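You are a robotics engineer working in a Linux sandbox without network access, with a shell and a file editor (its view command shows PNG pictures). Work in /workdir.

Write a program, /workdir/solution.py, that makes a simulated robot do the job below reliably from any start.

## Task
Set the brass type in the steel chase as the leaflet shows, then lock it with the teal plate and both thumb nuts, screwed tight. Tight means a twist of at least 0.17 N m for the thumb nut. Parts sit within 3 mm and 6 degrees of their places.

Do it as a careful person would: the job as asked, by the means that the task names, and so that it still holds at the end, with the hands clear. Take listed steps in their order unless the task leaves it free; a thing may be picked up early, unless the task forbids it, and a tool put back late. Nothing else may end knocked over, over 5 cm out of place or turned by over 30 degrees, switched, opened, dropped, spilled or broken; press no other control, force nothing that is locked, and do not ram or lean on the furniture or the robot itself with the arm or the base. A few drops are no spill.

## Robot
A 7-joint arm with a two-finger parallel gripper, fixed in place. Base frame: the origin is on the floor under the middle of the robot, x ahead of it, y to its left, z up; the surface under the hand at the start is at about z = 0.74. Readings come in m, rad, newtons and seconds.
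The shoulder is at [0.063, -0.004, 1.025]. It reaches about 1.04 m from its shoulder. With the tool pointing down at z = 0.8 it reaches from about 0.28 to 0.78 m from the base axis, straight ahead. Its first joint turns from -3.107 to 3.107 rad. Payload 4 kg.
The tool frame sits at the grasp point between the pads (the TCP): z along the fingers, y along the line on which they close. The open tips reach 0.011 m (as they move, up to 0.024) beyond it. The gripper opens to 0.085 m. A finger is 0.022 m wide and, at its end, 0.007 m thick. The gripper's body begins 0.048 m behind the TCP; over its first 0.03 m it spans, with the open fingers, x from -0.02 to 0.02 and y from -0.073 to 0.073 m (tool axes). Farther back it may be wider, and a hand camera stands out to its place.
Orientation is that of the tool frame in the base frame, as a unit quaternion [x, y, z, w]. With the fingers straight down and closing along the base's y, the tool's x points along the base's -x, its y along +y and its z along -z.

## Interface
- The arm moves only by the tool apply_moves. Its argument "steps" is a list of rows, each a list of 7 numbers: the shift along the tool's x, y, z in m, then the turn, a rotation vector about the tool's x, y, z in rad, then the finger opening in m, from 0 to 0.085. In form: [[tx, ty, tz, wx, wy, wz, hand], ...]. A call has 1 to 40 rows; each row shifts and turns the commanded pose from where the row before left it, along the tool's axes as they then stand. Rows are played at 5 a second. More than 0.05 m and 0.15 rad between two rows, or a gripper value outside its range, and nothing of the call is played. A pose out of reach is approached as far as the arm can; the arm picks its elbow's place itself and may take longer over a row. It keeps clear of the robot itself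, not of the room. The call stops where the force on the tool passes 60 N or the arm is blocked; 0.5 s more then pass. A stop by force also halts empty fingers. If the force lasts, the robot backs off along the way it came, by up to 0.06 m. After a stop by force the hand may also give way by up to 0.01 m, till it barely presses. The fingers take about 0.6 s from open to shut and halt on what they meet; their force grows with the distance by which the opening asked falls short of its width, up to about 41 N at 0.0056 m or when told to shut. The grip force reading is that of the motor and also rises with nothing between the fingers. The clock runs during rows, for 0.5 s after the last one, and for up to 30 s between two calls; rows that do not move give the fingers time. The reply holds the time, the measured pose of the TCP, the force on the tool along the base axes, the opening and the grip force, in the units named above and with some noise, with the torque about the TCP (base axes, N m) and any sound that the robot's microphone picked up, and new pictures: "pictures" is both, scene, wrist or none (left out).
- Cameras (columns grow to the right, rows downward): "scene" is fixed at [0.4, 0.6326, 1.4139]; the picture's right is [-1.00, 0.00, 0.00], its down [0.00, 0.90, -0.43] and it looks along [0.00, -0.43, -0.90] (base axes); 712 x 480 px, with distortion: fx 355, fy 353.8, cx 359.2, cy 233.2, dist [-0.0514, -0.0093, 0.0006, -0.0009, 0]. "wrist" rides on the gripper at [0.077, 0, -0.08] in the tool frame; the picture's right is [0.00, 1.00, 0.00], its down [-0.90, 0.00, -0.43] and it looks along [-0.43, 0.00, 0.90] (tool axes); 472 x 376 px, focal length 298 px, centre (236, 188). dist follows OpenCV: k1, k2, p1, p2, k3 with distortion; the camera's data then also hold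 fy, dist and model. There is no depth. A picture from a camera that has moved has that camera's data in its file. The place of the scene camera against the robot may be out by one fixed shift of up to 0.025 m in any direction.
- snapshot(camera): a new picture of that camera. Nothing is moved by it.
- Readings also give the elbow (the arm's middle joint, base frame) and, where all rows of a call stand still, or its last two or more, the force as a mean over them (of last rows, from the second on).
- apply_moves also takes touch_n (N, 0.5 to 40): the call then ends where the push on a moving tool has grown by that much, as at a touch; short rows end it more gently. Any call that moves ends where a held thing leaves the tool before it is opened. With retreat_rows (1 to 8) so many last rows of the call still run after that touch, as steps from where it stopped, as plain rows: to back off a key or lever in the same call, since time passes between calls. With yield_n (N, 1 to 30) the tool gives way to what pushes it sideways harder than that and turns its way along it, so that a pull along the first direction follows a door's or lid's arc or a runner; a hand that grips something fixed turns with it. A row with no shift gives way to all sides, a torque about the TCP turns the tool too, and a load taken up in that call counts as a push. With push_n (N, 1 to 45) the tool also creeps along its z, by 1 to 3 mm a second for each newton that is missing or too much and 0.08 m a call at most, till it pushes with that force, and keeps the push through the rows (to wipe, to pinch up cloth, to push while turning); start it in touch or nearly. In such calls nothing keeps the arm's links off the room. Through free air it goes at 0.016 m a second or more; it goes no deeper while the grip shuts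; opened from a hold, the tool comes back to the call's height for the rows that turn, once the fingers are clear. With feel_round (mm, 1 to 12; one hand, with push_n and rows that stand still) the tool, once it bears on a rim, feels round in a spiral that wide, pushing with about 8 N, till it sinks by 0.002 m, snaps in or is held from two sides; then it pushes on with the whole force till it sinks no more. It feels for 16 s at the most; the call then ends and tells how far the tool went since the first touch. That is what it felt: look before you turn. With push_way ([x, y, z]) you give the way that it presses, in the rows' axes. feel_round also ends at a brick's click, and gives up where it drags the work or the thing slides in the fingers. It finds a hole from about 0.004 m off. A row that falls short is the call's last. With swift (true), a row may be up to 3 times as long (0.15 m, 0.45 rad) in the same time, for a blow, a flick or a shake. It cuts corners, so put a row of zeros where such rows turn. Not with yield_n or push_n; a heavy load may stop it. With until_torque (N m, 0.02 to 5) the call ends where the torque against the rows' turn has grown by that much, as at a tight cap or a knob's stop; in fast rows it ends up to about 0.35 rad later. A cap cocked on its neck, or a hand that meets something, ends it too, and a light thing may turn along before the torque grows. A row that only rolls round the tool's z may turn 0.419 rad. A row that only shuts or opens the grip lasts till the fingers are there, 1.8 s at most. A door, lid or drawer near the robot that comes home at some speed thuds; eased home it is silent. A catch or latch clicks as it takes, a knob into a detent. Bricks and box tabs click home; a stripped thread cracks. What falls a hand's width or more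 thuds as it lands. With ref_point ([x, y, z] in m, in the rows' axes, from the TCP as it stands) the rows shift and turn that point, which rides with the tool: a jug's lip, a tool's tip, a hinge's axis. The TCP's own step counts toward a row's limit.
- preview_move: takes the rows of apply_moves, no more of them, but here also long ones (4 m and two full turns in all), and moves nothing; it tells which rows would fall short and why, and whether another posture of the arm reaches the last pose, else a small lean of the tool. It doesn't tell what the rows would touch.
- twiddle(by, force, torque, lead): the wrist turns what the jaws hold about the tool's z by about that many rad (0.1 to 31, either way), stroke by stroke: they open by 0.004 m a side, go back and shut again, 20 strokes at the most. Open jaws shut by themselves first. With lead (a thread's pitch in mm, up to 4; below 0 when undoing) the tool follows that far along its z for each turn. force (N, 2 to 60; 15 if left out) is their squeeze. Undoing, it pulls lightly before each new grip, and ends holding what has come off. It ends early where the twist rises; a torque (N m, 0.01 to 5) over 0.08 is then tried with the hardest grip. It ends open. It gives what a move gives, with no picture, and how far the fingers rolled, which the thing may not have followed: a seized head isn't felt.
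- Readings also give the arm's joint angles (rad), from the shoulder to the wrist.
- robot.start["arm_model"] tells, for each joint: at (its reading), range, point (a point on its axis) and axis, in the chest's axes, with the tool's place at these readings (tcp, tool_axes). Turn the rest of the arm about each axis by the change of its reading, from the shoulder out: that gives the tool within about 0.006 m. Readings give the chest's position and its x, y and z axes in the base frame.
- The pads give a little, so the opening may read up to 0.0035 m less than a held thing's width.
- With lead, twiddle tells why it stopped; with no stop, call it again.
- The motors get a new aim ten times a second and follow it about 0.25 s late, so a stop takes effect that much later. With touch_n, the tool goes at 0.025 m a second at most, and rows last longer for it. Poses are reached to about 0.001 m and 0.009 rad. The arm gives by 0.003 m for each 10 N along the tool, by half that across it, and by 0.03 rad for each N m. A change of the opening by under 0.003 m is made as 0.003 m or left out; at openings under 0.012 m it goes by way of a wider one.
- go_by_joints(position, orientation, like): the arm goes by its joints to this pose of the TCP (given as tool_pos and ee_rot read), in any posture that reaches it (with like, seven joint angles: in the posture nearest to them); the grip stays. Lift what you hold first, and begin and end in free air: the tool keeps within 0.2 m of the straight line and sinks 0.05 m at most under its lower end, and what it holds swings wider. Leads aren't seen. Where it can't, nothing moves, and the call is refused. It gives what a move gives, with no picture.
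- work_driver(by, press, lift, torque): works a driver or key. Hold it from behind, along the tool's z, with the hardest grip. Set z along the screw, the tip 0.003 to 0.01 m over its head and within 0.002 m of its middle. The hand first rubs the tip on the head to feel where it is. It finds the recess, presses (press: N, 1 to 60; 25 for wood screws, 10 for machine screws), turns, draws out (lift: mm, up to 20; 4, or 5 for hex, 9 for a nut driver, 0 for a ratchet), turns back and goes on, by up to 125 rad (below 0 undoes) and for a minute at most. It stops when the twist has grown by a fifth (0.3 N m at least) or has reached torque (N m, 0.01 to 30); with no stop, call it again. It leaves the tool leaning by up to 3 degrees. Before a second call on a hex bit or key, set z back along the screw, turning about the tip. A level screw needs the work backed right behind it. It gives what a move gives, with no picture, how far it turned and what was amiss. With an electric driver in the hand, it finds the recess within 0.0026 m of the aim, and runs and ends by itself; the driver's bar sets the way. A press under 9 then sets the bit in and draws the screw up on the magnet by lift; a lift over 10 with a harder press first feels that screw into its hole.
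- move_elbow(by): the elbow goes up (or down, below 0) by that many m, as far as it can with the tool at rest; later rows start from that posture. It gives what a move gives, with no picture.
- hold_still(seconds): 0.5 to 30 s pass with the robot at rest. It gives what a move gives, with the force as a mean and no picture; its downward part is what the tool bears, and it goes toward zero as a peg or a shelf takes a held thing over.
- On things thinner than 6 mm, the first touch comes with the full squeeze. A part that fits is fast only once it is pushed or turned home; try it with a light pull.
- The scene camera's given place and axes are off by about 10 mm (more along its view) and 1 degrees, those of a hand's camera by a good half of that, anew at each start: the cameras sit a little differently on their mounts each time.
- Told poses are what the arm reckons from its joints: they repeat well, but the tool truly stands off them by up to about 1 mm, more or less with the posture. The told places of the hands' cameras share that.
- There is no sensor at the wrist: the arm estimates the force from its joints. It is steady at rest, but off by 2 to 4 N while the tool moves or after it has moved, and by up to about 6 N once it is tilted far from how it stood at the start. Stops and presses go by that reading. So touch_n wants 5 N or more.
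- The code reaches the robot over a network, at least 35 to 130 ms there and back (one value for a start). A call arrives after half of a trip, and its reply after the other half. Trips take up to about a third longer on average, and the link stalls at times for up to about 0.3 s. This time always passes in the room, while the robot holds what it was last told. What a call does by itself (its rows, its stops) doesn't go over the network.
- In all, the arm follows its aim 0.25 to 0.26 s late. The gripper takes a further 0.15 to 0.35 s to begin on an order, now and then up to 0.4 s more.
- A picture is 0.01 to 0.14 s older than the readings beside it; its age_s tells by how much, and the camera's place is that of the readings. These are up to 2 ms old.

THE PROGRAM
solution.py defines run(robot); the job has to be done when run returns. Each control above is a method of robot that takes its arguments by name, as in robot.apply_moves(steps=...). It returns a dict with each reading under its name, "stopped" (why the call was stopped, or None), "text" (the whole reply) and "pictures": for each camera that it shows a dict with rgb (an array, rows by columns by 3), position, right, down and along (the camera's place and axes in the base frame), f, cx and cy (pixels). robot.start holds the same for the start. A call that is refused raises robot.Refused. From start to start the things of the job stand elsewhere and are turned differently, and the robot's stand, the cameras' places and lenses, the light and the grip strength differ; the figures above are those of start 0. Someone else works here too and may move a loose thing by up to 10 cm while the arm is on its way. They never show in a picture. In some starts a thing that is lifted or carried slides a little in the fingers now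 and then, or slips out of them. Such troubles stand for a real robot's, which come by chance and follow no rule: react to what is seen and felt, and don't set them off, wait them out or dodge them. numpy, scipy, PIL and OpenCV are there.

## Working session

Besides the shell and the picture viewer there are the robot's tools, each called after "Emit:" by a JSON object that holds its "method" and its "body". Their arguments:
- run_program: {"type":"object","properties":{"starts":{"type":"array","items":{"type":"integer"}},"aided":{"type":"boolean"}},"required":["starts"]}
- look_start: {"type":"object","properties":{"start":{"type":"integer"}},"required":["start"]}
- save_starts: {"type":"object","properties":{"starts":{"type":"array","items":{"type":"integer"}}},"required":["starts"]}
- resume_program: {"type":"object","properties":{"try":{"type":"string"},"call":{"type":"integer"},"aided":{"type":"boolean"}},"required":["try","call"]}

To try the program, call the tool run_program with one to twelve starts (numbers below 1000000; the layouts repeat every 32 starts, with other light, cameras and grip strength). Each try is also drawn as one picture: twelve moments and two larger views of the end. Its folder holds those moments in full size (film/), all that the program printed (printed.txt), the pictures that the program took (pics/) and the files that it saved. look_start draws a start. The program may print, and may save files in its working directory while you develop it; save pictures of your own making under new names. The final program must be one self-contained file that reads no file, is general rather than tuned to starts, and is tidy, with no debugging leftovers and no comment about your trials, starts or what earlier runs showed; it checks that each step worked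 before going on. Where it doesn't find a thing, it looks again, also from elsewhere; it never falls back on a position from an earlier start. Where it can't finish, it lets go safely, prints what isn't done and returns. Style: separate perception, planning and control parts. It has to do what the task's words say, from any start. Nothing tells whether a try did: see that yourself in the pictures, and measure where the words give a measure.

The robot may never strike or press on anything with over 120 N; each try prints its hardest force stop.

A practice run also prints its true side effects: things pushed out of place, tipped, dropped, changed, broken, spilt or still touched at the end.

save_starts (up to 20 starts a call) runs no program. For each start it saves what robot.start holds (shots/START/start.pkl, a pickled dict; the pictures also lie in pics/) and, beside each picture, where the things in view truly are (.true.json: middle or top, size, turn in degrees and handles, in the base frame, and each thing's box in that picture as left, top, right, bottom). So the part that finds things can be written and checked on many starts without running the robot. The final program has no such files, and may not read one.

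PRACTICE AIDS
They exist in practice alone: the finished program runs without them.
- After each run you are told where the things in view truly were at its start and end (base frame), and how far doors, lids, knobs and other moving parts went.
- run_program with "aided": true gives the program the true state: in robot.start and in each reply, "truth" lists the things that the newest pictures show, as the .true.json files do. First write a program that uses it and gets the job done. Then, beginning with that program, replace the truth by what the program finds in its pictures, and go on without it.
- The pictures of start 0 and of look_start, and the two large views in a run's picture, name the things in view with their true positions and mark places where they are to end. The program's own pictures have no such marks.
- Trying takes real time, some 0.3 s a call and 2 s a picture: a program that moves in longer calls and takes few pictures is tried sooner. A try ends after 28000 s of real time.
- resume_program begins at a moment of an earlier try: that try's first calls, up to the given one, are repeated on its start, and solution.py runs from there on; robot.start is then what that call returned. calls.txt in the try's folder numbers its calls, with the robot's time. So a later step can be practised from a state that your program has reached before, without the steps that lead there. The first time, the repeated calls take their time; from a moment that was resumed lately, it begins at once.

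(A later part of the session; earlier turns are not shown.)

```bash
cd /workdir; cat src/c_camera.py src/d_bench.py
```

```text
# =============================================================================
# Perception: pictures and edges
# =============================================================================

class Camera:
    """Where the wrist camera really sits on the tool, its lens, and how the table looks in it."""

    def __init__(self, picture):
        self.mount = CAMERA_MOUNT
        self.focal = picture["f"]
        self.centre = np.array([picture["cx"], picture["cy"]]) - 0.5
        self.table_colour = None


class View:
    """One wrist picture and the tool pose that it was taken from."""

    def __init__(self, reply, camera):
        picture = reply["pictures"]["wrist"]
        u, _, v = np.linalg.svd(np.array([picture["right"], picture["down"], picture["along"]]).T)
        self.tool = pose(u @ v, picture["position"]) @ inverse(CAMERA_MOUNT)
        self.opening = reply["opening"]
        self.rgb = picture["rgb"].astype(np.float32)
        self.light = np.minimum(self.rgb[..., 0], self.rgb[..., 1]) ** np.float32(1.5)
        self.camera = camera
        self.mount_at(camera.mount)

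    def mount_at(self, mount):
        self.T = self.tool @ mount
        self.eye = self.T[:3, 3]

    def project(self, points):
        c = (points - self.eye) @ self.T[:3, :3]
        return c[..., :2] / np.maximum(c[..., 2:], 1e-3) * self.camera.focal + self.camera.centre

    def rays(self, pixels):
        xy = (np.asarray(pixels, float) - self.camera.centre) / self.camera.focal
        return np.concatenate([xy, np.ones(xy.shape[:-1] + (1,))], -1) @ self.T[:3, :3].T

    def on_level(self, pixels, z):
        rays = self.rays(pixels)
        return self.eye + rays * ((z - self.eye[2]) / rays[..., 2:])

    def inside(self, pixels, margin=3):
        rows, columns = self.rgb.shape[:2]
        u, v = pixels[..., 0], pixels[..., 1]
        return (u > margin) & (u < columns - 1 - margin) & (v > margin) & (v < rows - 1 - margin)

    def fingers(self, margin=1.5 * MM):
        return finger_boxes(self.opening, self.tool, margin)

    def sees(self, point, margin=15):
        point = np.asarray(point)
        return bool(self.inside(self.project(point), margin)) and not hidden(point[None], self.eye, self.fingers())[0]


def sample(image, pixels, smooth=cv2.INTER_LINEAR, border=cv2.BORDER_REPLICATE):
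    """The image at a two-dimensional array of pixel places."""
    return cv2.remap(image, pixels.astype(np.float32, copy=False), None, smooth, borderMode=border)


def find_edges(view, points, ways, numbers, covers, reach):
    """Search the picture across model edges, up to reach pixels to each side.

    Returns the points used, where the edges were found, their normals and their weights.
    """
    pixels = view.project(points)
    used = np.nonzero(view.inside(pixels) & ~hidden(points, view.eye, covers))[0]
    if len(used) < 3:
        return used[:0], np.zeros((0, 2)), np.zeros((0, 2)), np.zeros(0)
    pixels, numbers = pixels[used], numbers[used]
    along = view.project(points[used] + 1e-4 * ways[used]) - pixels
    along /= np.linalg.norm(along, axis=1, keepdims=True) + 1e-12
    across = np.c_[-along[:, 1], along[:, 0]]

    a, b = cKDTree(pixels).query_pairs(5, output_type="ndarray").T
    gap = abs(((pixels[a] - pixels[b]) * across[a]).sum(1))
    close = (numbers[a] != numbers[b]) & (abs((along[a] * along[b]).sum(1)) > 0.9) & (gap > 0.3) & (gap < 3)
    alone = np.ones(len(used))
    alone[a[close]] = alone[b[close]] = 0.05

    steps = np.arange(-reach - 1.5, reach + 1.51, 0.5)
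    line = pixels[:, None] + steps[None, :, None] * across[:, None]
    profile = sum(sample(view.rgb, line + j * along[:, None], cv2.INTER_CUBIC) for j in (-1.2, 0, 1.2)) / 3
    slope = np.linalg.norm(profile[:, 3:] - profile[:, :-3], axis=2) / 1.5
    places = (steps[3:] + steps[:-3]) / 2
    peaks = (slope[:, 1:-1] >= slope[:, :-2]) & (slope[:, 1:-1] > slope[:, 2:])
    best = (np.sqrt(slope[:, 1:-1]) * peaks * np.exp(-(places[1:-1] / reach) ** 2)).argmax(1) + 1
    row = np.arange(len(best))
    before, peak, after = slope[row, best - 1], slope[row, best], slope[row, best + 1]
    offset = places[best] + 0.25 * (before - after) / np.minimum(before - 2 * peak + after, -1e-6)
    weight = peaks[row, best - 1] * peak ** 2 / (peak ** 2 + 25) * alone
    return used, pixels + np.clip(offset, -reach, reach)[:, None] * across, across, weight


def edge_misses(view, points, found):
    used, pixels, across, _ = found
    return ((view.project(points[used]) - pixels) * across).sum(1)


def robust_step(misses, x, weights, stiffness, reach):
    """One Gauss-Newton step on misses(x) that discounts outliers; stiffness draws x to zero."""
    r = misses(x)
    J = np.array([(misses(x + d) - r) / 1e-5 for d in np.eye(len(x)) * 1e-5]).T
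    step = np.zeros(len(x))
    for _ in range(6):
        w = weights / (1 + ((r + J @ step) / (reach / 5)) ** 2)
        step = -np.linalg.solve(J.T @ (J * w[:, None]) + np.diag(stiffness), J.T @ (w * r) + stiffness * x)
    return x + step


def freely(length, angle):
    return np.array([length] * 3 + [angle] * 3)


def levelly(length, angle):
    return np.array([length, length, 1e-7, 1e-7, 1e-7, angle])


def fit_edges(views, T, edges, blocks, slack, covers=(), reaches=(4, 3, 2, 2), axes=np.eye(3)):
    """Move a shape until its edges lie on those in the pictures.

    Returns its pose and the share of its edges that were found. slack is the expected size of
    the correction along and about each of the axes.
    """
    points, ways, numbers = edges

    def moved(step):
        return pose(turn(axes @ step[3:]) @ T[:3, :3], T[:3, 3] + axes @ step[:3])

    def misses(step):
        placed = carry(moved(step), points)
        return np.concatenate([edge_misses(v, placed, f) for v, f in zip(views, found)])

    x = np.zeros(6)
    for reach in reaches:
        now = moved(x)
        boxes = [box(low, high, now) for low, high in blocks] + list(covers)
        found = [find_edges(v, carry(now, points), ways @ now[:3, :3].T, numbers, boxes + v.fingers(), reach)
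                 for v in views]
        weights = np.concatenate([f[3] for f in found])
        if weights.sum() < 8:
            return T, 0.0
        x = robust_step(misses, x, weights, 1 / np.square(slack), reach)
    return moved(x), float(np.mean((abs(misses(x)) < 0.7) & (weights > 0.02)))


# =============================================================================
# Perception: the chase, and the camera's own place
# =============================================================================

def finger_view(views):
    """What all the pictures have in common, namely the fingers, as a view in the tool's frame."""
    view = copy.copy(views[0])
    view.rgb = np.median([v.rgb for v in views], 0).astype(np.float32)
    view.tool = np.eye(4)
    view.mount_at(CAMERA_MOUNT)
    return view


def rough_mount(views):
    """The camera's place on the tool, from where the fingers show."""
    view = finger_view(views)
    points, ways, _ = along_lines(finger_lines(view.opening), 2 * MM)
    grey = cv2.GaussianBlur(np.log(view.rgb.mean(2) + 10), (0, 0), 1.5)
    slopes = np.dstack([cv2.Sobel(grey, cv2.CV_32F, k, 1 - k) for k in (1, 0)])
    along = view.project(points + 1e-4 * ways) - view.project(points)
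    along /= np.linalg.norm(along, axis=1, keepdims=True)
    best = np.zeros(3)
    for span, step in ((24, 1.5), (2, 0.5)):
        a = np.arange(-span, span + 0.01, step) * MM
        shifts = best + np.stack(np.meshgrid(a, a[abs(a) <= 0.012], a), -1).reshape(-1, 3)
        pixels = view.project(points[None] - shifts[:, None])
        slope = sample(slopes, pixels)
        strength = abs(slope[..., 0] * along[:, 1] - slope[..., 1] * along[:, 0])
        best = shifts[(strength / (strength + 0.3) * view.inside(pixels)).sum(1).argmax()]
    return pose(p=best) @ CAMERA_MOUNT


def rough_chase(view):
    """Match the outline of the rails against a view from above. Returns a score and the pose."""
    cell = 1.5 * MM
    middle = view.on_level(view.camera.centre, TABLE_Z + CHASE_BASE + RAIL_HEIGHT)
    xs = np.arange(-170, 171) * cell
    grid = np.stack([*np.meshgrid(xs, xs), np.zeros((len(xs), len(xs)))], -1)
    logs = cv2.GaussianBlur(np.log(view.rgb + 10), (0, 0), 0.7)

    def slopes(T):
        pixels = view.project(carry(T, grid))
        plan = cv2.GaussianBlur(sample(logs, pixels), (0, 0), 0.6)
        return [cv2.Sobel(plan, cv2.CV_32F, k, 1 - k) * view.inside(pixels)[..., None] for k in (1, 0)]

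    outline = [(a, b) for a, b in CHASE_LINES if a[2] > 0 or CHASE_END in (a[0], b[0])]
    points, ways, _ = along_lines(outline, cell)
    lengthwise = abs(ways[:, 0]) > 0.5
    cells = np.round(points / cell).astype(int) + (12, 50, 0)
    stencil = np.zeros((2, 101, 141), np.float32)
    stencil[lengthwise.astype(int), cells[:, 1], cells[:, 0]] = np.where(lengthwise, 1, 1.5)

    gx, gy = [g.sum(2) for g in slopes(pose(p=middle))]
    size = np.hypot(gx, gy)
    degrees = np.degrees(np.arctan2(gy, gx)).round().astype(int) % 90
    votes = np.bincount(degrees.ravel(), (size / (size + 1) * (size > 0.4)).ravel(), 90)
    votes = sum(np.roll(votes, k) * (3 - abs(k)) for k in range(-2, 3))
    peaks = [a for a in np.argsort(-votes) if votes[a] >= max(votes[a - 1], votes[(a + 1) % 90])][:2]

    best = (-1, None)
    for peak, quarter, bit in itertools.product(peaks, range(4), (-1.5, 0, 1.5)):
        T = pose(rot_z(np.radians(peak + 90 * quarter + bit)), middle)
        gx, gy = [np.linalg.norm(g, axis=2) for g in slopes(T)]
        scores = 0
        for a, b, marks in ((gx, gy, stencil[0]), (gy, gx, stencil[1])):
            edge = (np.clip(a - 2 * b, 0, None) / (a + 0.25)).astype(np.float32)
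            scores = scores + cv2.matchTemplate(edge - cv2.blur(edge, (9, 9)), marks, cv2.TM_CCORR) / stencil.sum()
        _, score, _, (i, j) = cv2.minMaxLoc(scores)
        if score > best[0]:
            best = (score, T @ shift(xs[i + 12], xs[j + 50], -RAIL_HEIGHT))
    return best


def calibrate(views, more_views, chase):
    """Fit the camera's mount and lens together with the chase's pose.

    The fingers fix the camera's place on the tool; the chase, seen from all sides, fixes its axes.
    Returns the chase's pose and the share of its edges that were found.
    """
    camera = views[0].camera
    mount, focal = camera.mount, camera.focal
    hand = finger_view(views + more_views)
    finger_edges = along_lines(finger_lines(hand.opening), 0.7 * MM)
    points, ways, numbers = CHASE_EDGES

    def adopt(x):
        camera.mount, camera.focal = mount @ nudge(x[6:12]), focal * (1 + x[12])
        hand.mount_at(camera.mount)
        for view, play in zip(views, x[13:].reshape(-1, 6)):
            view.mount_at(nudge(play) @ camera.mount)
        return chase @ nudge(x[:6])

    def misses(x):
        moved = carry(adopt(x), points)
        return np.concatenate([edge_misses(v, moved, f) for v, f in zip(views, found)]
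                              + [edge_misses(hand, finger_edges[0], found[-1])])

    x = np.zeros(13 + 6 * len(views))
    for reach in (8, 8, 6, 5, 4, 3, 3, 2, 2, 2, 2):
        now = adopt(x)
        found = [find_edges(v, carry(now, points), ways @ now[:3, :3].T, numbers, chase_boxes(now) + v.fingers(), reach)
                 for v in views] + [find_edges(hand, *finger_edges, [], min(reach, 3))]
        weights = np.concatenate([f[3] for f in found])
        slack = [1.0] * 12 + [0.01 if reach == 2 else 1e-6] + ([0.3 * MM] * 3 + [1e-3] * 3) * len(views)
        x = robust_step(misses, x, weights, 1 / np.square(slack), reach)
    share = float(np.mean((abs(misses(x)) < 0.7) & (weights > 0.02)))
    fitted = adopt(x)
    for view in views + more_views:
        view.mount_at(camera.mount)
    middle = carry(fitted, CHASE_MIDDLE)
    return pose(rot_z(heading(fitted)), middle) @ pose(p=np.negative(CHASE_MIDDLE)), share


# =============================================================================
# Perception: materials, the boards and the leaflet
# =============================================================================

# Material, weight, mean and spread of log(red / green), log(green / blue) and log(green),
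# all taken relative to the table's colour.
COLOURS = (
    (TABLE, 3.0, (0.0, 0.01, -0.05), (0.025, 0.03, 0.25)), (TABLE, 1.0, (0.02, 0.03, -0.6), (0.035, 0.04, 0.22)),
    (TABLE, 1.0, (-0.03, -0.085, -0.3), (0.025, 0.03, 0.4)), (TABLE, 0.1, (-0.02, -0.04, 0.45), (0.04, 0.04, 0.1)),
    (MAT, 3.0, (-0.18, 0.045, -0.82), (0.045, 0.04, 0.27)),
    (RIM, 3.0, (0.13, 0.23, -0.1), (0.04, 0.05, 0.22)), (RIM, 1.0, (-0.02, 0.15, -0.5), (0.07, 0.06, 0.2)),
    (RIM, 1.0, (0.17, 0.25, -0.7), (0.06, 0.07, 0.25)),
    (BRASS, 1.0, (0.1, 0.66, -1.1), (0.06, 0.16, 0.28)), (BRASS, 1.0, (0.2, 0.6, -0.3), (0.04, 0.08, 0.25)),
    (BRASS, 0.5, (0.12, 0.52, 0.25), (0.05, 0.08, 0.13)),
    (GLYPH, 0.7, (0.06, 0.27, 0.3), (0.035, 0.06, 0.13)), (GLYPH, 0.4, (0.09, 0.28, -0.4), (0.04, 0.08, 0.4)),
    (GLYPH, 0.1, (-0.03, 0.15, 0.47), (0.04, 0.07, 0.07)),
    (BLACK, 1.0, (0.07, 0.08, -1.38), (0.045, 0.1, 0.24)),
    (WOOD, 1.0, (0.31, 0.21, -0.62), (0.045, 0.055, 0.2)), (WOOD, 1.0, (0.34, 0.3, -1.4), (0.055, 0.09, 0.28)),
    (TEAL, 2.0, (-0.7, -0.07, -0.35), (0.12, 0.04, 0.27)), (TEAL, 1.0, (-0.6, 0.0, -1.2), (0.13, 0.1, 0.35)),
)

# How well a pixel of each material (rows) speaks for brass, wood, teal and a die's face (columns).
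AGREEMENT = np.array([(1, -0.3, -0.5, 0.4), (-0.3, 1, -0.5, -0.3), (-1, -1, 1, -1), (0, 0, 0, 0),
                      (0.6, -0.3, -0.5, 1), (0, -0.1, -0.1, 1), (-1, -1, -1, -1), (-1, -1, -1, -1),
                      (-1, -1, -1, -1)], np.float32)


def table_colour(views):
    pixels = np.vstack([v.rgb[::6, ::6].reshape(-1, 3) for v in views])
    return np.median(pixels[pixels[:, 1] > np.percentile(pixels[:, 1], 45)], axis=0)


def materials(view, near_rim):
    """For each pixel, how likely each material is."""
    logs = np.log((cv2.GaussianBlur(view.rgb, (0, 0), 0.5) + 4) / (view.camera.table_colour + 4))
    features = (logs[..., 0] - logs[..., 1], logs[..., 1] - logs[..., 2], logs[..., 1])
    odds = np.zeros((len(AGREEMENT),) + logs.shape[:2], np.float32)
    for material, weight, means, spreads in COLOURS:
        closeness = 1 / (1 + sum(((f - m) / s) ** 2 for f, m, s in zip(features, means, spreads)) / 8)
        odds[material] += np.square(closeness * closeness * closeness) * float(weight / np.prod(spreads))
    odds[RIM] *= near_rim
    return odds / (odds.sum(0) + 0.02)


def paint(view, image, points, value, grow=0):
    """Fill the outline of these points."""
    ahead = (points - view.eye) @ view.T[:3, 2] > 0.005
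    if ahead.sum() > 2:
        hull = cv2.convexHull((np.clip(view.project(points[ahead]), -2000, 2000) * 16).astype(np.int32))
        cv2.fillConvexPoly(image, hull, value, shift=4)
        if grow:
            cv2.polylines(image, [hull], True, value, 2 * grow, shift=4)


def box_points(shape):
    T, half = shape
    steps = np.array(list(itertools.product(np.linspace(-1, 1, 5), repeat=3)))
    return carry(T, steps * half)


class Bench:
    """The table round the chase, with the two boards and the leaflet on it."""

    FRONT, BACK, SIDE = 0.222, 0.32, 0.59

    def __init__(self, chase, leaflet):
        self.chase, self.leaflet = chase, leaflet
        self.middle = carry(chase, CHASE_MIDDLE)
        self.table = chase[2, 3] - CHASE_BASE
        self.low = self.middle[:2] - (self.FRONT, self.SIDE)
        self.high = self.middle[:2] + (self.BACK, self.SIDE)
        self.boards = []

    def grid(self, cell, z, around=None, radius=0.0):
        low, high = self.low, self.high
        if around is not None:
            low, high = np.maximum(low, around[:2] - radius), np.minimum(high, around[:2] + radius)
        x, y = np.meshgrid(*[np.arange(a, b, cell) for a, b in zip(low, high)])
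        return np.stack([x, y, np.full(x.shape, z)], -1).astype(np.float32)

    def ground(self, points):
        """The height of the table, the board or the chase's floor under the points."""
        z = np.full(np.shape(points)[:-1], self.table)
        for T, half in self.boards + chase_boxes(self.chase)[:1]:
            z[(abs(carry(inverse(T), points)[..., :2]) < half[:2]).all(-1)] = T[2, 3] + half[2]
        return z

    def walls(self):
        """What may stand round the table, and the leaflet with some room to spare."""
        x, y = self.middle[:2]
        sides = [box((x - 1, y + s * (self.SIDE - 0.01), 0), (x + 1, y + s, 2)) for s in (-1, 1)]
        return sides + [(T, half + 8 * MM) for T, half in self.leaflet]

    def top(self, height=0.0):
        """The table as a box, raised by a height."""
        return box((*self.low - 0.02, 0.5), (*self.high + 0.5, self.table + height))

    def open_pixels(self, view):
        """Where the picture shows the table and what lies on it."""
        rows, columns = view.rgb.shape[:2]
        pixels = np.indices((columns, rows), np.float32).T
        spots = view.on_level(pixels, self.table + 0.01)[..., :2]
        mask = ((spots > self.low) & (spots < self.high)).all(-1).astype(np.uint8)
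        for shape in view.fingers() + self.leaflet:
            paint(view, mask, box_points(shape), 0)
        return mask.astype(np.float32)

    def rim_pixels(self, view):
        near = np.full(view.rgb.shape[:2], 0.0 if self.boards else 1.0, np.float32)
        for T, half in self.boards:
            for axis, side in itertools.product((0, 1), (-1, 1)):
                low, high = -half - 1.5 * MM, half + 1.5 * MM
                low[axis], high[axis] = side * (half[axis] - 5.5 * MM), side * (half[axis] + 1.5 * MM)
                paint(view, near, box_points(box(low, high, T)), 1.0)
        return near

    def find_boards(self, views):
        self.boards = []
        grid = self.grid(MM, self.table + MAT_HEIGHT)
        total, count = np.zeros((2,) + grid.shape[:2], np.float32)
        for view in views:
            pixels, seen = view.project(grid), self.open_pixels(view)
            total += sample(materials(view, 1.0)[MAT] * seen, pixels, border=cv2.BORDER_CONSTANT)
            count += sample(seen, pixels, border=cv2.BORDER_CONSTANT)
        green = cv2.morphologyEx((total > 0.5 * count + 0.01).astype(np.uint8), cv2.MORPH_OPEN, np.ones((7, 7)))
        _, labels, stats, _ = cv2.connectedComponentsWithStats(green)
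        for label in 1 + np.nonzero(stats[1:, cv2.CC_STAT_AREA] > 8000)[0]:
            middle, size, degrees = cv2.minAreaRect(grid[labels == label][:, :2] / np.float32(MM))
            half = np.array(size) * MM / 2 + 4 * MM
            T = pose(rot_z(np.radians(degrees)), (middle[0] * MM, middle[1] * MM, self.table))
            self.boards.append(box((*-half, 0), (*half, MAT_HEIGHT), T))

    def prepare(self, view):
        """Give the view its maps of agreement with the parts' materials."""
        if not hasattr(view, "agreement"):
            view.seen = self.open_pixels(view)
            view.agreement = np.tensordot(AGREEMENT.T, materials(view, self.rim_pixels(view)), 1)
        return view


def raised_points(views):
    """Points of printed detail that two views agree on."""
    sift = cv2.SIFT_create()
    features = [sift.detectAndCompute(v.rgb[..., 1].astype(np.uint8), None) for v in views]
    found = [np.zeros((0, 3))]
    for (a, (keys_a, marks_a)), (b, (keys_b, marks_b)) in itertools.combinations(zip(views, features), 2):
        if min(len(keys_a), len(keys_b)) < 2 or np.linalg.norm(a.eye - b.eye) < 0.06:
            continue
        pairs = [m for m, n in cv2.BFMatcher().knnMatch(marks_a, marks_b, k=2) if m.distance < 0.8 * n.distance]
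        if not pairs:
            continue
        ra, rb = a.rays([keys_a[m.queryIdx].pt for m in pairs]), b.rays([keys_b[m.trainIdx].pt for m in pairs])
        normal = np.cross(ra, rb)
        size = (normal * normal).sum(1) + 1e-12
        depth = (np.cross(b.eye - a.eye, rb) * normal).sum(1) / size
        good = (abs(normal @ (b.eye - a.eye)) / np.sqrt(size) < 1.5 * MM) & (depth > 0.1) & (depth < 0.8) & (size > 0.02)
        found.append((a.eye + depth[:, None] * ra)[good])
    return np.vstack(found)


def find_leaflet(views, table):
    """The leaflet as a thin leaning box, in a list that is empty if none stands there."""
    points = raised_points(views)
    points = points[points[:, 2] > table + 0.02]
    if len(points) < 25:
        return []
    best = np.zeros(len(points), bool)
    for a, b, c in np.random.default_rng(0).choice(points, (400, 3)):
        normal = np.cross(b - a, c - a)
        on_plane = abs((points - a) @ normal) < 3 * MM * np.linalg.norm(normal)
        if on_plane.sum() > best.sum() and abs(normal[2]) < 0.9 * np.linalg.norm(normal):
            best = on_plane
    if best.sum() < 25:
        return []
    middle = points[best].mean(0)
    normal = np.linalg.svd(points[best] - middle, full_matrices=False)[2][2]
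    normal *= np.sign(normal[2])
    across = np.cross(UP, normal) / np.hypot(*normal[:2])
    upward = np.cross(normal, across)
    T = pose(np.c_[across, upward, normal], middle - upward * (middle[2] - table) / upward[2])
    spread = carry(inverse(T), points[best])
    left, right = np.sort(spread[:, 0])[[1, -2]]
    margin = max(0.02, LEAFLET_WIDTH - 0.01 - (right - left))
    return [box((left - margin, 0, -0.01), (right + margin, LEAFLET_HEIGHT, 2 * MM), T)]
```

```bash
cd /workdir; cat src/e_parts.py
```

```text
# =============================================================================
# Perception: finding the parts
# =============================================================================

class Part:
    """A part where it was last seen. A die whose glyph was not legible has only a stand-in kind."""

    def __init__(self, kind, T, score=0.0, known=True):
        self.kind, self.T, self.score, self.known = kind, T, score, known
        self.flat = False
        self.handled = False

    @property
    def p(self):
        return self.T[:3, 3]

    @property
    def box(self):
        return self.T, self.kind.half

    @property
    def corners(self):
        return carry(self.T, CORNERS * self.kind.half)

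    @property
    def uprightness(self):
        """1 where it stands as it will in the chase, 0 on its side, -1 upside down."""
        return round(max(T[2, 2] for T in self.poses()))

    def poses(self):
        """All the poses that look the same."""
        return [self.T @ pose(R) for R in self.kind.turns]

    def at(self, T):
        twin = copy.copy(self)
        twin.T = T
        return twin

    def fit(self, views, slack, **options):
        """The part moved onto its edges in the pictures, and the share of them that was found."""
        T, share = fit_edges(views, self.T, self.kind.edges, self.kind.blocks(), slack, **options)
        return self.at(T), share


class Evidence:
    """The agreement maps of a view, without the pixels that known things account for."""

    def __init__(self, view, bench):
        self.view = bench.prepare(view)
        self.free = view.seen.copy()
        self.stack = None

    def account_for(self, part):
        paint(self.view, self.free, part.corners, 0.0)
        self.stack = None

    def maps(self):
        """All maps in one tall image with blank borders; its second channel marks usable pixels."""
        if self.stack is None:
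            both = np.stack([self.view.agreement * self.free, np.broadcast_to(self.free, self.view.agreement.shape)], -1)
            self.stack = np.vstack(np.pad(both, ((0, 0), (1, 1), (1, 1), (0, 0))))
        return self.stack

    def layer(self, image):
        return np.dstack([image * self.free, self.free])

    def partness(self):
        return self.layer(self.view.agreement[[BRASS, WOOD, FACE]].max(0))


def project_many(view, points, Rs, ps):
    """The pixels of a shape's points for many poses at once."""
    R = (view.T[:3, :3].T @ Rs).astype(np.float32)
    t = ((ps - view.eye) @ view.T[:3, :3]).astype(np.float32)
    c = R @ points.T.astype(np.float32) + t[:, :, None]
    scale = np.float32(view.camera.focal) / np.maximum(c[:, 2], 1e-3)
    return c[:, 0] * scale + np.float32(view.camera.centre[0]), c[:, 1] * scale + np.float32(view.camera.centre[1])


def skin_scores(skin, Rs, ps, evidence):
    """For each pose: the area that agrees with the pictures less that which does not, and the area seen."""
    points, normals, areas, kinds = skin
    sums = np.zeros((len(Rs), 2))
    for e in evidence:
        rows, columns = e.free.shape
        to_eye = np.einsum("bji,bj->bi", Rs, e.view.eye - ps)
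        facing = to_eye @ normals.T / np.linalg.norm(to_eye, axis=1, keepdims=True)
        front = facing.max(0) > 0
        u, v = project_many(e.view, points[front], Rs, ps)
        v = np.clip(v + 1, 0, rows + 1) + (kinds[front] * (rows + 2)).astype(np.float32)
        values = cv2.remap(e.maps(), np.clip(u + 1, 0, columns + 1), v, cv2.INTER_LINEAR)
        weights = np.clip(facing[:, front], 0, None) * areas[front] / np.linalg.norm(e.view.eye - ps[0])
        sums += (weights[:, None] @ values)[:, 0]
    return sums.T


def climb(score, T, spread, rounds=7, count=160):
    """Search round a pose for the highest score; spread gives the shifts and turns to begin with."""
    random = np.random.default_rng(0)
    mean, root = np.zeros(6), np.diag(spread)
    for _ in range(rounds):
        steps = mean + random.standard_normal((count, 6)) @ root
        steps[0] = mean
        scores = score(turn(steps[:, 3:]) @ T[:3, :3], T[:3, 3] + steps[:, :3])
        best = steps[np.argsort(-scores)[:count // 7]]
        root = np.linalg.cholesky(0.75 * np.cov(best.T) + 0.25 * root.T @ root + 1e-14 * np.eye(6)).T
        mean = best.mean(0)
    T = pose(turn(mean[3:]) @ T[:3, :3], T[:3, 3] + mean[:3])
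    return T, float(score(T[None, :3, :3], T[None, :3, 3])[0])


class GlyphMatch:
    """Correlates a die's glyph, as it would look from each view near a given pose, with the pictures."""

    CELL = 0.6 * MM

    def __init__(self, kind, T, evidence):
        self.terms = []
        nx, ny = (kind.half[:2] / self.CELL).astype(int)
        x, y = np.meshgrid(np.arange(-nx, nx + 1) * self.CELL, np.arange(-ny, ny + 1) * self.CELL)
        points = np.stack([x, y, np.full(x.shape, kind.half[2])], -1)
        for e in evidence:
            to_eye = carry(inverse(T), e.view.eye) - kind.half[2] * UP
            distance = np.linalg.norm(to_eye)
            if to_eye[2] < 0.4 * distance:
                continue
            lag = to_eye[:2] / to_eye[2] * RELIEF
            top, middle, foot = [self.stencil(kind, x.shape, k * lag) for k in (0, 0.5, 1)]
            look = np.maximum(top, 0.25 * np.maximum(middle, foot))
            look = cv2.GaussianBlur(look, (0, 0), 0.6 * distance / e.view.camera.focal / self.CELL)
            used = (abs(points[..., :2] - lag) < kind.half[:2] - 0.7 * MM).all(-1) | (top > 0.5)
            pixels = e.view.project(carry(T, points))
            clear = sample(e.free, pixels, border=cv2.BORDER_CONSTANT) > 0.9
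            if (clear & used).sum() > 0.7 * used.sum():
                used &= clear
                look = look[used] - look[used].mean()
                weight = used.sum() * self.CELL ** 2 * to_eye[2] / distance ** 2
                self.terms.append((e.view, points[used], look / np.linalg.norm(look), weight))
        self.weight = sum(term[3] for term in self.terms)

    @classmethod
    def stencil(cls, kind, shape, offset):
        fine = np.zeros((shape[0] * 4, shape[1] * 4), np.uint8)
        middle = np.array(fine.shape[::-1]) / 2 - 0.5
        loops = [(((np.array(loop) * MM + offset) * 4 / cls.CELL + middle) * 16).astype(np.int32) for loop in kind.glyph]
        cv2.fillPoly(fine, loops, 255, shift=4)
        return cv2.resize(fine, shape[::-1], interpolation=cv2.INTER_AREA).astype(np.float32) / 255

    def __call__(self, Rs, ps):
        total = np.zeros(len(Rs))
        for view, points, look, weight in self.terms:
            values = cv2.remap(view.light, *project_many(view, points, Rs, ps), cv2.INTER_LINEAR)
            values -= values.mean(1, keepdims=True)
            total += weight * (values @ look) / (np.linalg.norm(values, axis=1) + 1e-6)
        return total / max(self.weight, 1e-9)


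def polish(kind, T, evidence, spread, rounds=6):
    """The best pose near T by colours and glyph. Returns it, its score and the glyph's correlation."""
    match = GlyphMatch(kind, T, evidence) if kind.glyph else None
    weight = 2.0 * match.weight if match else 0.0

    def score(Rs, ps):
        total = skin_scores(kind.fine_skin, Rs, ps, evidence)[0]
        return total + weight * (match(Rs, ps) - 0.6) if weight else total

    T, value = climb(score, T, spread, rounds, 100)
    return T, value, float(match(T[None, :3, :3], T[None, :3, 3])[0]) if weight else None


def read_die(stand_in, T, evidence):
    """Tell which die this is and which way its glyph points, where a view shows its face."""
    names = ["border"] if stand_in.name == "border" else [name for name in GLYPHS if name != "border"]
    steps = np.array(list(itertools.product(np.arange(-2, 3) * 1.2 * MM, np.arange(-2, 3) * 1.2 * MM, (-0.2, -0.1, 0, 0.1, 0.2))))
    spins = turn(steps[:, 2:] * UP)
    facing = sorted(evidence, key=lambda e: -T[:3, 2] @ (e.view.eye - T[:3, 3]) / np.sum((e.view.eye - T[:3, 3]) ** 2))
    readings = []
    for name in names:
        kind = KINDS[name]
        for quarter in range(0, 4 // len(kind.turns), 2 if name == "border" else 1):
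            start = T @ pose(rot_z(quarter * np.pi / 2))
            match = GlyphMatch(kind, start, facing[:2])
            if match.terms:
                Rs, ps = start[:3, :3] @ spins, carry(start, steps * (1, 1, 0))
                scores = match(Rs, ps)
                readings.append((scores.max(), kind, pose(Rs[scores.argmax()], ps[scores.argmax()])))
    readings.sort(key=lambda reading: -reading[0])
    fits = [(kind, *polish(kind, start, evidence, freely(0.8 * MM, 0.06)))
            for score, kind, start in readings[:4] if score > max(0.5, readings[0][0] - 0.15)]
    fits = [fit for fit in fits if fit[3] is not None and fit[3] > 0.7]
    if not fits:
        return None
    kind, T, score, _ = max(fits, key=lambda fit: fit[2])
    return Part(kind, T, score)


def read_nut(spot, evidence, bench):
    """The nut near a spot if the pictures show its dark bore in a bright ring, else None."""
    kind, views = KINDS["nut"], [e.view for e in evidence]
    rings = np.array([(x, y, 0) for r in (1.8, 4.8, 8) for x, y in arc(0, 0, r * MM, r * MM, 0, 315, 8)])

    def contrast(Rs, ps):
        lights = [cv2.remap(v.light, *project_many(v, rings, Rs, ps), cv2.INTER_LINEAR) for v in views]
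        ratios = [light[:, :8].mean(1) / (np.sort(light[:, 8:])[:, :4].mean(1) + 1) for light in lights]
        return 1 - np.minimum(ratios, 1.5).mean(0)

    span = np.arange(-12, 12.1, 1.2) * MM
    ps = (*spot[:2], bench.table) + np.array(list(itertools.product(span, span, np.arange(11, 32, 3) * MM)))
    start = pose(p=ps[contrast(np.tile(np.eye(3), (len(ps), 1, 1)), ps).argmax()])
    top, score = climb(contrast, start, np.array([MM] * 3 + [0] * 3), 4)
    if score < 0.45:
        return None
    leans = [np.zeros(3)] + [0.33 * level(a) for a in np.radians(np.arange(0, 360, 60))]
    guesses = [Part(kind, top @ pose(turn(lean)) @ shift(z=-kind.half[2])) for lean in leans]
    nut, share = max((guess.fit(views, freely(2 * MM, 0.15)) for guess in guesses), key=lambda fit: fit[1])
    return nut if share > 0.35 else None


def rough_poses(kind, rest, spot, evidence, bench):
    """The best of many poses in which a kind of part could rest near a spot."""
    offsets = np.linspace(-1, 1, 7) * (0.024 if kind.name == "border" else 0.008)
    turn_span = 360 if kind.glyph and abs(rest[2, 2]) < 0.5 else 180
    steps = np.array(list(itertools.product(offsets, offsets, np.radians(np.arange(0, turn_span, 15)))))
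    ps = (spot + steps) * (1, 1, 0)
    ps[:, 2] = bench.ground(ps) + abs(rest[2]) @ kind.half
    Rs = turn(steps[:, 2:] * UP) @ rest
    scores = skin_scores(kind.coarse_skin, Rs, ps, evidence)[0]
    return scores.max(), pose(Rs[scores.argmax()], ps[scores.argmax()])


def doubt_of(kind, T, evidence):
    """What a guess has to make up for by its size alone."""
    return 0.4 * skin_scores(kind.coarse_skin, T[None, :3, :3], T[None, :3, 3], evidence)[1, 0]


def identify(spot, evidence, bench):
    """The die, spacer or nut that best explains the pictures round a spot."""
    guesses = [(*rough_poses(KINDS[name], rest, spot, evidence, bench), KINDS[name])
               for name in ("K", "border", "spacer") for rest in KINDS[name].rests]
    guesses.sort(key=lambda guess: -guess[0])
    fits = []
    for score, T, kind in guesses[:7]:
        if score > max(0.5 * guesses[0][0], 0):
            spread = freely(0.012 * max(kind.size) ** 0.4, 0.003 / max(kind.size))
            spread[3:5] = 0.003 / min(kind.size[:2])
            fits.append((kind, *climb(lambda Rs, ps: skin_scores(kind.coarse_skin, Rs, ps, evidence)[0], T, spread)))
    parts = []
    fits = sorted(((score - doubt_of(kind, T, evidence), kind, T) for kind, T, score in fits), key=lambda fit: -fit[0])
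    for score, kind, T in fits[:4]:
        if score < fits[0][0] - 0.4 * abs(fits[0][0]):
            break
        part = read_die(kind, T, evidence) if kind.glyph else None
        if part is None:
            T, score, _ = polish(kind, T, evidence, freely(MM, 0.05))
            part = Part(kind, T, score, known=not kind.glyph)
        parts.append(part)
    best = max(parts, key=lambda part: part.score - doubt_of(part.kind, part.T, evidence), default=None)
    if best is None or not best.known:
        return read_nut(spot if best is None else best.p, evidence, bench) or best
    return best


def settle(part, evidence, bench):
    """Sharpen a part's pose, and lay it exactly flat if it rests on one of its faces."""
    views = [e.view for e in evidence]
    if part.known:
        part = part.fit(views, freely(2 * MM, 0.1), reaches=(4, 3, 2, 2))[0]
    flat = part.at(squared_to(part.T, UP))
    sway = abs(part.corners - flat.corners)[:, 2].max()
    grounds = np.unique(bench.ground(np.vstack([part.corners, part.p])))
    bottom = flat.corners[:, 2].min()
    ground = grounds[abs(grounds - bottom).argmin()]
    doubt = 1 if part.known else 2
    if sway > (3 if len(grounds) == 1 else 1.2) * MM * doubt or abs(ground - bottom) > 2.5 * MM * doubt:
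        return part
    flat.T[2, 3] += ground - bottom
    flat.flat = True
    if part.known:
        return flat.fit(views, levelly(2 * MM, 0.1), reaches=(3, 2))[0]
    return flat.at(polish(part.kind, flat.T, evidence, levelly(MM, 0.05))[0])


def agreement_of(part, evidence):
    """How well the part's outline is filled with its colours, from -1 to 1."""
    good, seen = skin_scores(part.kind.fine_skin, part.T[None, :3, :3], part.p[None], evidence)
    return float(good[0] / (seen[0] + 1e-9))


def nearest_evidence(evidence, point, count=6):
    seeing = [e for e in evidence if e.view.sees(point, 5)]
    return sorted(seeing, key=lambda e: np.linalg.norm(e.view.eye - point))[:count]


def from_above(maps, pixels):
    """The mean of the views' maps, each a value and a weight, on a grid."""
    sums = sum(sample(m, p, border=cv2.BORDER_CONSTANT) for m, p in zip(maps, pixels))
    return sums[..., 0] / (sums[..., 1] + 0.3)


def find_plate(evidence, bench, around=None, radius=0.0):
    """The plate, turned so that its holes are where the pictures show them, or None."""
    kind = KINDS["plate"]
    grid = bench.grid(2 * MM, bench.table + 0.013, around, radius + 0.07)
    teal = from_above([e.layer(e.view.agreement[TEAL]) for e in evidence], [e.view.project(grid) for e in evidence])
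    _, labels, stats, _ = cv2.connectedComponentsWithStats((teal > 0.2).astype(np.uint8))
    for label in 1 + np.nonzero((stats[1:, cv2.CC_STAT_AREA] > 700) & (stats[1:, cv2.CC_STAT_AREA] < 2400))[0]:
        middle, size, degrees = cv2.minAreaRect(grid[labels == label][:, :2] / np.float32(MM))
        spot = np.array([middle[0] * MM, middle[1] * MM, bench.table + 0.008])
        near = nearest_evidence(evidence, spot)
        if not near or around is not None and distance_across(spot, around) > radius:
            continue
        T = pose(rot_z(np.radians(degrees + 90 * (size[0] > size[1]))), spot)
        T, score, _ = polish(kind, T, near, freely(4 * MM, 0.06), 10)
        sides = [Part(kind, T @ pose(rot_z(a)), score) for a in (0, np.pi)]
        holes = [(HOLE_X + dx * MM, s * STUD_Y + dy * MM, kind.half[2])
                 for s in (-1, 1) for dx in (-2, 0, 2) for dy in (-2, 0, 2)]
        part = min(sides, key=lambda side: sum(sample(e.layer(e.view.agreement[TEAL] - 1)[..., 0],
                                                      e.view.project(carry(side.T, holes))[None]).sum() for e in near))
        part = settle(part, near, bench)
        if agreement_of(part, near) > 0.5:
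            return part
    return None


def find_parts(views, bench, known=(), around=None, radius=0.0):
    """The parts that the views show, other than the known ones; all over the bench or round a point."""
    evidence = [Evidence(view, bench) for view in views]
    for e, part in itertools.product(evidence, known):
        e.account_for(part)
    parts = []

    def take(part):
        parts.append(part)
        for e in evidence:
            e.account_for(part)

    plate = find_plate(evidence, bench, around, radius)
    if plate is not None:
        take(plate)
    grid = bench.grid(2 * MM, bench.table + 0.014, around, radius)
    grid[..., 2] = np.maximum(grid[..., 2], bench.ground(grid) + 0.008)
    pixels = [e.view.project(grid).astype(np.float32) for e in evidence]

    def partness():
        return cv2.GaussianBlur(from_above([e.partness() for e in evidence], pixels), (0, 0), 1.5)

    too_big = cv2.morphologyEx((partness() > -0.3).astype(np.uint8), cv2.MORPH_OPEN, np.ones((31, 31)),
                               borderValue=0)
    untried = 1 - cv2.dilate(too_big, np.ones((9, 9)))
    for _ in range(45):
        _, strength, _, (i, j) = cv2.minMaxLoc(partness() * untried)
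        if strength < 0.2:
            break
        cv2.circle(untried, (i, j), 4, 0, -1)
        near = nearest_evidence(evidence, grid[j, i])
        part = identify(grid[j, i].astype(float), near, bench) if len(near) > 1 else None
        if part is None or any(np.linalg.norm(part.p - other.p) < 0.011 for other in [*known, *parts]):
            continue
        if agreement_of(part, near) > (0.2 if part.known and part.kind.material == BRASS else 0.45):
            take(settle(part, near, bench))
    return parts


def confirm(part, views, bench, others, slack, axes=np.eye(3)):
    """The part as fresh pictures show it near where it is thought to be, or None if it is not there."""
    evidence = [Evidence(view, bench) for view in views]
    if not part.known:
        return part if agreement_of(part, evidence) > 0.3 else None
    covers = [other.box for other in others if np.linalg.norm(other.p - part.p) < 0.1]
    seen, share = part.fit(views, slack, covers=covers, reaches=(6, 4, 3, 2), axes=axes)
    match = GlyphMatch(part.kind, seen.T, evidence) if part.kind.glyph else None
    if match and match.terms:
        good = match(seen.T[None, :3, :3], seen.p[None])[0] > 0.65
    else:
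        good = share > 0.35 and agreement_of(seen, evidence) > 0.2
    return seen if good else None


class World:
    """The bench, the loose parts on it and the numbers of the places in the chase that are filled."""

    def __init__(self, bench):
        self.bench = bench
        self.loose = []
        self.filled = set()

    @property
    def chase(self):
        return self.bench.chase

    def in_place(self, number):
        kind, T = PLACES[number]
        return Part(kind, self.chase @ T)

    def fitted(self):
        return [self.in_place(number) for number in sorted(self.filled)]

    def parts(self, without=None):
        return [part for part in self.loose if part is not without] + self.fitted()

    def update(self, views, around=None, radius=0.0):
        """Replace what was known round a point, or all over the bench, by what the views show."""
        stay = [part for part in self.loose if around is not None and distance_across(part.p, around) > radius]
        found = find_parts(views, self.bench, stay + self.fitted(), around, radius)
        for part in found:
            part.handled = any(old.handled and distance_across(old.p, part.p) < 0.012 for old in self.loose)
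        self.loose = stay + found

    def part_at(self, point, radius):
        near = [part for part in self.loose if distance_across(part.p, point) < radius]
        return min(near, key=lambda part: distance_across(part.p, point), default=None)

    def refit_chase(self, views, slack, held=()):
        """Move the chase onto its edges in fresh pictures. Returns whether they were found."""
        covers = [(part.T, part.kind.half + 1.5 * MM) for part in [*self.parts(), *held]]
        middle = shift(*CHASE_MIDDLE)
        points, ways, numbers = CHASE_EDGES
        blocks = [np.array(block) - CHASE_MIDDLE for block in CHASE_BLOCKS]
        T, share = fit_edges(views, self.chase @ middle, (points - CHASE_MIDDLE, ways, numbers), blocks,
                             slack, covers, (6, 4, 3, 2, 2))
        if share > 0.5:
            self.bench.chase = T @ inverse(middle)
        return share > 0.5
```

```bash
cd /workdir/dev; cat hook.py build.py ed.py lib.py mock2.py t18.py t19.py x_survey.py
```

```text
import pickle, time, traceback
LOG=[]; TAG=[None]
_note=Arm.note
def _n(self,reply):
    reply['tag']=TAG[0]; LOG.append(reply); _note(self,reply)
Arm.note=_n
def save_log(): pickle.dump(LOG,open('log.pkl','wb'))
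def say(arm,s=''):
    r=arm.reply; print(s,'#%d'%(len(LOG)-1),'p',np.round(arm.T[:3,3]*1000,1),'F',r['contact_force'],'o %.1f'%(r['opening']*1000),'g',r['finger_force'],(r['stopped'] or '')[:110])
def dev_setup(robot,s):
    arm=Arm(robot); M,f,C,tr=pickle.load(open('/workdir/dev/cal009.pkl','rb'))[s]; arm.camera.mount,arm.camera.focal=M,f
    parts=[Part(KINDS[n],T,0,k) for n,T,k in pickle.load(open(f'/workdir/dev/parts{s}.pkl','rb'))]
    return arm,C,parts
def at(p,yaw): return pose(rot_z(yaw)@DOWN,p)
def settle(arm,T,tol=.25*MM,n=6,quiet=False):
    out=[]
    for i in range(n):
        e=T[:3,3]-arm.T[:3,3]; out.append((e*1000).round(1).tolist())
        if np.hypot(*e[:2])<tol and i: break
        arm.move(T,rest=1)
    if not quiet: print('  settle',out)
def dev_bench(arm,s,C):
    M,f,C,tr=pickle.load(open('/workdir/dev/cal009.pkl','rb'))[s]
    arm.camera.table_colour=np.array([149.,128,111]); return Bench(C,[])
def extra(arm): return {k:v for k,v in arm.reply.items() if k not in ('text','pictures','truth','tag','elbow','joint angles','chest position','chest axes','ee_rot','time_s','stopped','tool_pos')}
import glob,sys
s=''.join(open(f).read() for f in sorted(glob.glob('/workdir/src/[a-z]_*.py')))
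if len(sys.argv)>1: s+='\n\n'+open('/workdir/dev/hook.py').read()+'\n\n'+''.join(open(f'/workdir/dev/{a}.py').read() for a in sys.argv[1:])
open('/workdir/solution.py','w').write(s); compile(s,'solution.py','exec'); print(len(s.splitlines()),'lines')
def sub(f,a,b,n=1):
    f='/workdir/'+f; s=open(f).read(); assert s.count(a)>=1,(f,a); s=s.replace(a,b) if n==0 else s.replace(a,b,n); open(f,'w').write(s)
def between(f,a,b,new):
    f='/workdir/'+f; s=open(f).read(); i=s.index(a); j=s.index(b,i) if b else len(s); open(f,'w').write(s[:i]+new+s[j:])
def append(f,new):
    open('/workdir/'+f,'a').write(new)
"""Load the pieces of src/ into one namespace for offline work."""
import glob, pickle, sys, time, os
sys.path.insert(0,'/workdir/dev')
for _f in sorted(glob.glob('/workdir/src/[a-z]_*.py')): exec(compile(open(_f).read(),_f,'exec'),globals())
from mont import mont
np.set_printoptions(precision=3,suppress=True,linewidth=200)
def replies(run): return pickle.load(open(f'/workdir/runs/{run}/log.pkl','rb'))
def views_of(run,cam=None):
    R=[r for r in replies(run) if r.get('pictures') and 'wrist' in r['pictures']]
    cam=cam or Camera(R[0]['pictures']['wrist']); V=[]
    for r in R:
        v=View(r,cam); v.tag=r.get('tag'); v.truth=r.get('truth'); V.append(v)
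    return V,cam
def crop(v,p,half=0.03,size=200,gain=1):
    p=np.array(p); c=v.project(p); r=half*v.camera.focal/((p-v.eye)@v.T[:3,2]); k=2*r/size
    A=np.array([[k,0,c[0]-r+k/2],[0,k,c[1]-r+k/2]])
    im=cv2.warpAffine(np.clip(v.rgb[...,::-1]*gain,0,255).astype(np.uint8),A,(size,size),flags=cv2.INTER_CUBIC|cv2.WARP_INVERSE_MAP)
    def pen(P,col=(0,255,0)):
        for u in (v.project(P)-A[:,2])/k:
            if abs(u).max()<5000: cv2.circle(im,(int(u[0]*16),int(u[1]*16)),5,col,-1,cv2.LINE_AA,4)
    return im,pen
def mosaic(V,xs,ys,z):
    X,Y=np.meshgrid(xs,ys); P=np.stack([X,Y,0*X+z],-1); best=np.full(X.shape,-1e9); out=np.zeros(X.shape+(3,),np.float32)
    for v in V:
        uv=v.project(P); ok=v.inside(uv)&~hidden(P.reshape(-1,3),v.eye,v.fingers(.004)).reshape(X.shape)
        sc=np.where(ok,-np.hypot(X-v.eye[0],Y-v.eye[1]),-1e10); m=sc>best; best[m]=sc[m]; out[m]=sample(v.rgb,uv)[m]
    return out[...,::-1].clip(0,255).astype(np.uint8).copy()
def data009(s):
    M,f,C,tr=pickle.load(open('/workdir/dev/cal009.pkl','rb'))[s]; V,cam=views_of(f'009_start{s}'); cam.mount,cam.focal=M,f
    for v in V: v.mount_at(M)
    return V,cam,C,tr
S009=(0,1,9,11,15,17,18,27,45,62)
def short(n): return n.split()[1].upper() if n.startswith('letter') else {'locking plate':'plate','thumb nut':'nut'}.get(n,n.split()[0])
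def bench009(s):
    V,cam,C,tr=data009(s); O=[v for v in V if v.tag in('over','tall')]; Sv=[v for v in V if v.tag=='survey']
    cam.table_colour=table_colour(Sv); B=Bench(C,find_leaflet(O,C[2,3]-CHASE_BASE)); B.find_boards(Sv)
    return V,Sv,B,tr
def show_part(part,v,size=150,gain=1.3):
    im,pen=crop(v,part.p,max(.024,max(part.kind.size)*.65),size,gain); P=carry(part.T,part.kind.edges[0])
    pen(P[~hidden(P,v.eye,[box(a,b,part.T) for a,b in part.kind.blocks()])]); return im
def compare(parts,tr,verbose=True):
    left=list(parts); out=[]
    for t in tr:
        n=short(t['name']); c=np.array(t['centre']); p=min(parts,key=lambda p:np.linalg.norm(p.p-c)); d=(p.p-c)*1000
        if np.linalg.norm(d)>10: out.append(f'MISSING {n} {c}'); continue
        if p in left: left.remove(p)
        yaw=min(abs(np.degrees(wrap(heading(T)-np.radians(t['yaw'])))) for T in p.poses() ); tl=np.degrees(p.tilt)
        bad=(p.known and p.kind.name!=n) or (not p.known and t['tilt']<45) or np.abs(d).max()>1.7 or (t['tilt']<45 and yaw>4) or abs(tl-t['tilt'])>5
        if bad or verbose>1: out.append(f"{n}->{p.kind.name}{'' if p.known else '?'} d{d.round(1)} yaw {yaw:.0f} tilt {tl:.0f}/{t['tilt']}")
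    return out,left
Part.tilt=property(lambda s:min(np.arccos(np.clip(T[2,2],-1,1)) for T in s.poses()))
def world009(s):
    B,P=pickle.load(open(f'/workdir/dev/world{s}.pkl','rb')); W=World(B)
    for n,T,k,f in P: p=Part(KINDS[n],T,0,k); p.flat=f; W.loose.append(p)
    return W
import sys, pickle, json, runpy, os
from lib import *
class Mock:
    class Refused(Exception): pass
    def __init__(s,run):
        s.L=[r for r in replies(run)]; s.start=s.L[0]; s.pics=[r for r in s.L[1:] if r.get('pictures')]
        s.T=pose(Rotation.from_quat(s.start['ee_rot']).as_matrix(),s.start['tool_pos']); s.q=s.start['joint angles']
    def rep(s,pic=False):
        d=dict(s.start); d.update(tool_pos=list(s.T[:3,3]),ee_rot=list(Rotation.from_matrix(s.T[:3,:3]).as_quat())); d['joint angles']=list(s.q)
        if pic: d['pictures']=min(s.pics,key=lambda r:np.linalg.norm(np.array(r['pictures']['wrist']['position'])-(s.T@CAMERA_MOUNT)[:3,3]))['pictures']
        return d
    def apply_moves(s,steps,pictures=None,**k):
        for r in steps:
            assert np.linalg.norm(r[:3])<=0.05 and np.linalg.norm(r[3:6])<=0.15,r
            s.T=s.T@nudge(np.array(r[:6])); q=joint_angles(s.T)
            if q is None or abs(q[6])>3.05 or abs(q[5])>2.04 or abs(q[6]-s.q[6])>1: print('BAD',s.T[:3,3],q)
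            if q is not None: s.q=q
        return s.rep(pictures)
    def go_by_joints(s,position,orientation,like):
        s.T=pose(Rotation.from_quat(orientation).as_matrix(),position); s.q=like; return s.rep()
    def __getattr__(s,n): return lambda **k: s.rep()
if __name__=='__main__':
    os.chdir('/tmp')
    for i in sys.argv[1:]: runpy.run_path('/workdir/solution.py')['run'](Mock(i))
from lib import *
for s in eval(sys.argv[1]):
    V,Sv,B,tr=bench009(s); W=World(B); W.update(Sv); pickle.dump((B,[(p.kind.name,p.T,p.known,p.flat) for p in W.loose]),open(f'world{s}.pkl','wb'))
from lib import *
for s in eval(sys.argv[1]):
    W=world009(s); out=[]
    for p in W.loose:
        place=next(T for k,T in PLACES if k is p.kind); t=time.time()
        g=plan_fitting(p,place,W,surroundings(W,p))
        if g: continue
        if not p.known and p.uprightness==0: p.known=True
        m=plan_rearranging(p,place,W)
        d='NONE' if m is None else '%d>%d lean %d>%d ax%d sp%d'%(p.uprightness,m[1].uprightness,np.degrees(np.arccos(-m[0].goal[2,2])),np.degrees(np.arccos(min(1,-(m[1].T@m[0].tool)[2,2]))),abs(m[0].tool[:3,1]).argmax(),m[0].spare*1000)
        out.append(f"{p.kind.name} r{np.hypot(p.p[0]-.06,p.p[1]):.2f} t{np.degrees(p.tilt):.0f}: {d} {time.time()-t:.1f}s")
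    print(s,*out,sep='\n    ')
def run(robot):
    arm=Arm(robot); O=[]
    TAG[0]='over'
    for k,az in enumerate((0.5,0.15,-0.2)):
        T=viewpoint([0.06+.55*np.cos(az),.55*np.sin(az),TABLE_Z],0.39,az+np.pi)
        if k==0: arm.go_by_joints(T)
        else: arm.move(T)
        O.append(arm.look())
    arm.camera.mount=rough_mount(O)
    for v in O: v.mount_at(arm.camera.mount)
    sc,C=max((rough_chase(v) for v in O),key=lambda r:r[0]); c=carry(C,CHASE_MIDDLE)
    TAG[0]='tall'
    for dy in (-.25,-.08,.08,.25):
        arm.move(plan_view([c[0]+.22,c[1]+dy,TABLE_Z+.08],0.36,0.45,0,arm.joints,lambda T:T[2,3]>1.01)); O.append(arm.look())
    arm.square_elbow()
    TAG[0]='chase'; V=[]
    for yaw,slant,d in ((1.57,.44,0.17),(1.57,0.1,0.24),(2.3,0.35,0.22),(3.14,.44,0.22),(-2.4,.44,0.22),(-1.57,0.1,0.22),(-1.57,.44,0.17),(-0.7,.44,0.22)):
        T=viewpoint(c,d,yaw,slant); arm.move(T); V.append(arm.look())
    C,share=calibrate(V,O,rough_chase(V[1])[1]); c=carry(C,CHASE_MIDDLE)
    arm.square_elbow()
    TAG[0]='survey'; err=[]
    for dx,ys in ((.125,np.linspace(.36,-.38,6)),(0,np.linspace(-.42,.42,7)),(-.125,np.linspace(.36,-.38,6))):
        for dy in ys:
            p=np.array([c[0]+dx,c[1]+dy,TABLE_Z]); az=np.arctan2(p[1],p[0]-.06)
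            T=plan_view(p,0.25,0,0,arm.joints,lambda T:True)
            ok=arm.move(T); v=arm.look(); d=inverse(T)@v.tool; err.append([*d[:3,3]*1000,*turn_vector(d[:3,:3])*1000])
            if not ok: say(arm,'fail')
        arm.square_elbow()
    print(round(sc,2),share.__round__(2),np.abs(err).max(0).round(1))
    save_log()
```

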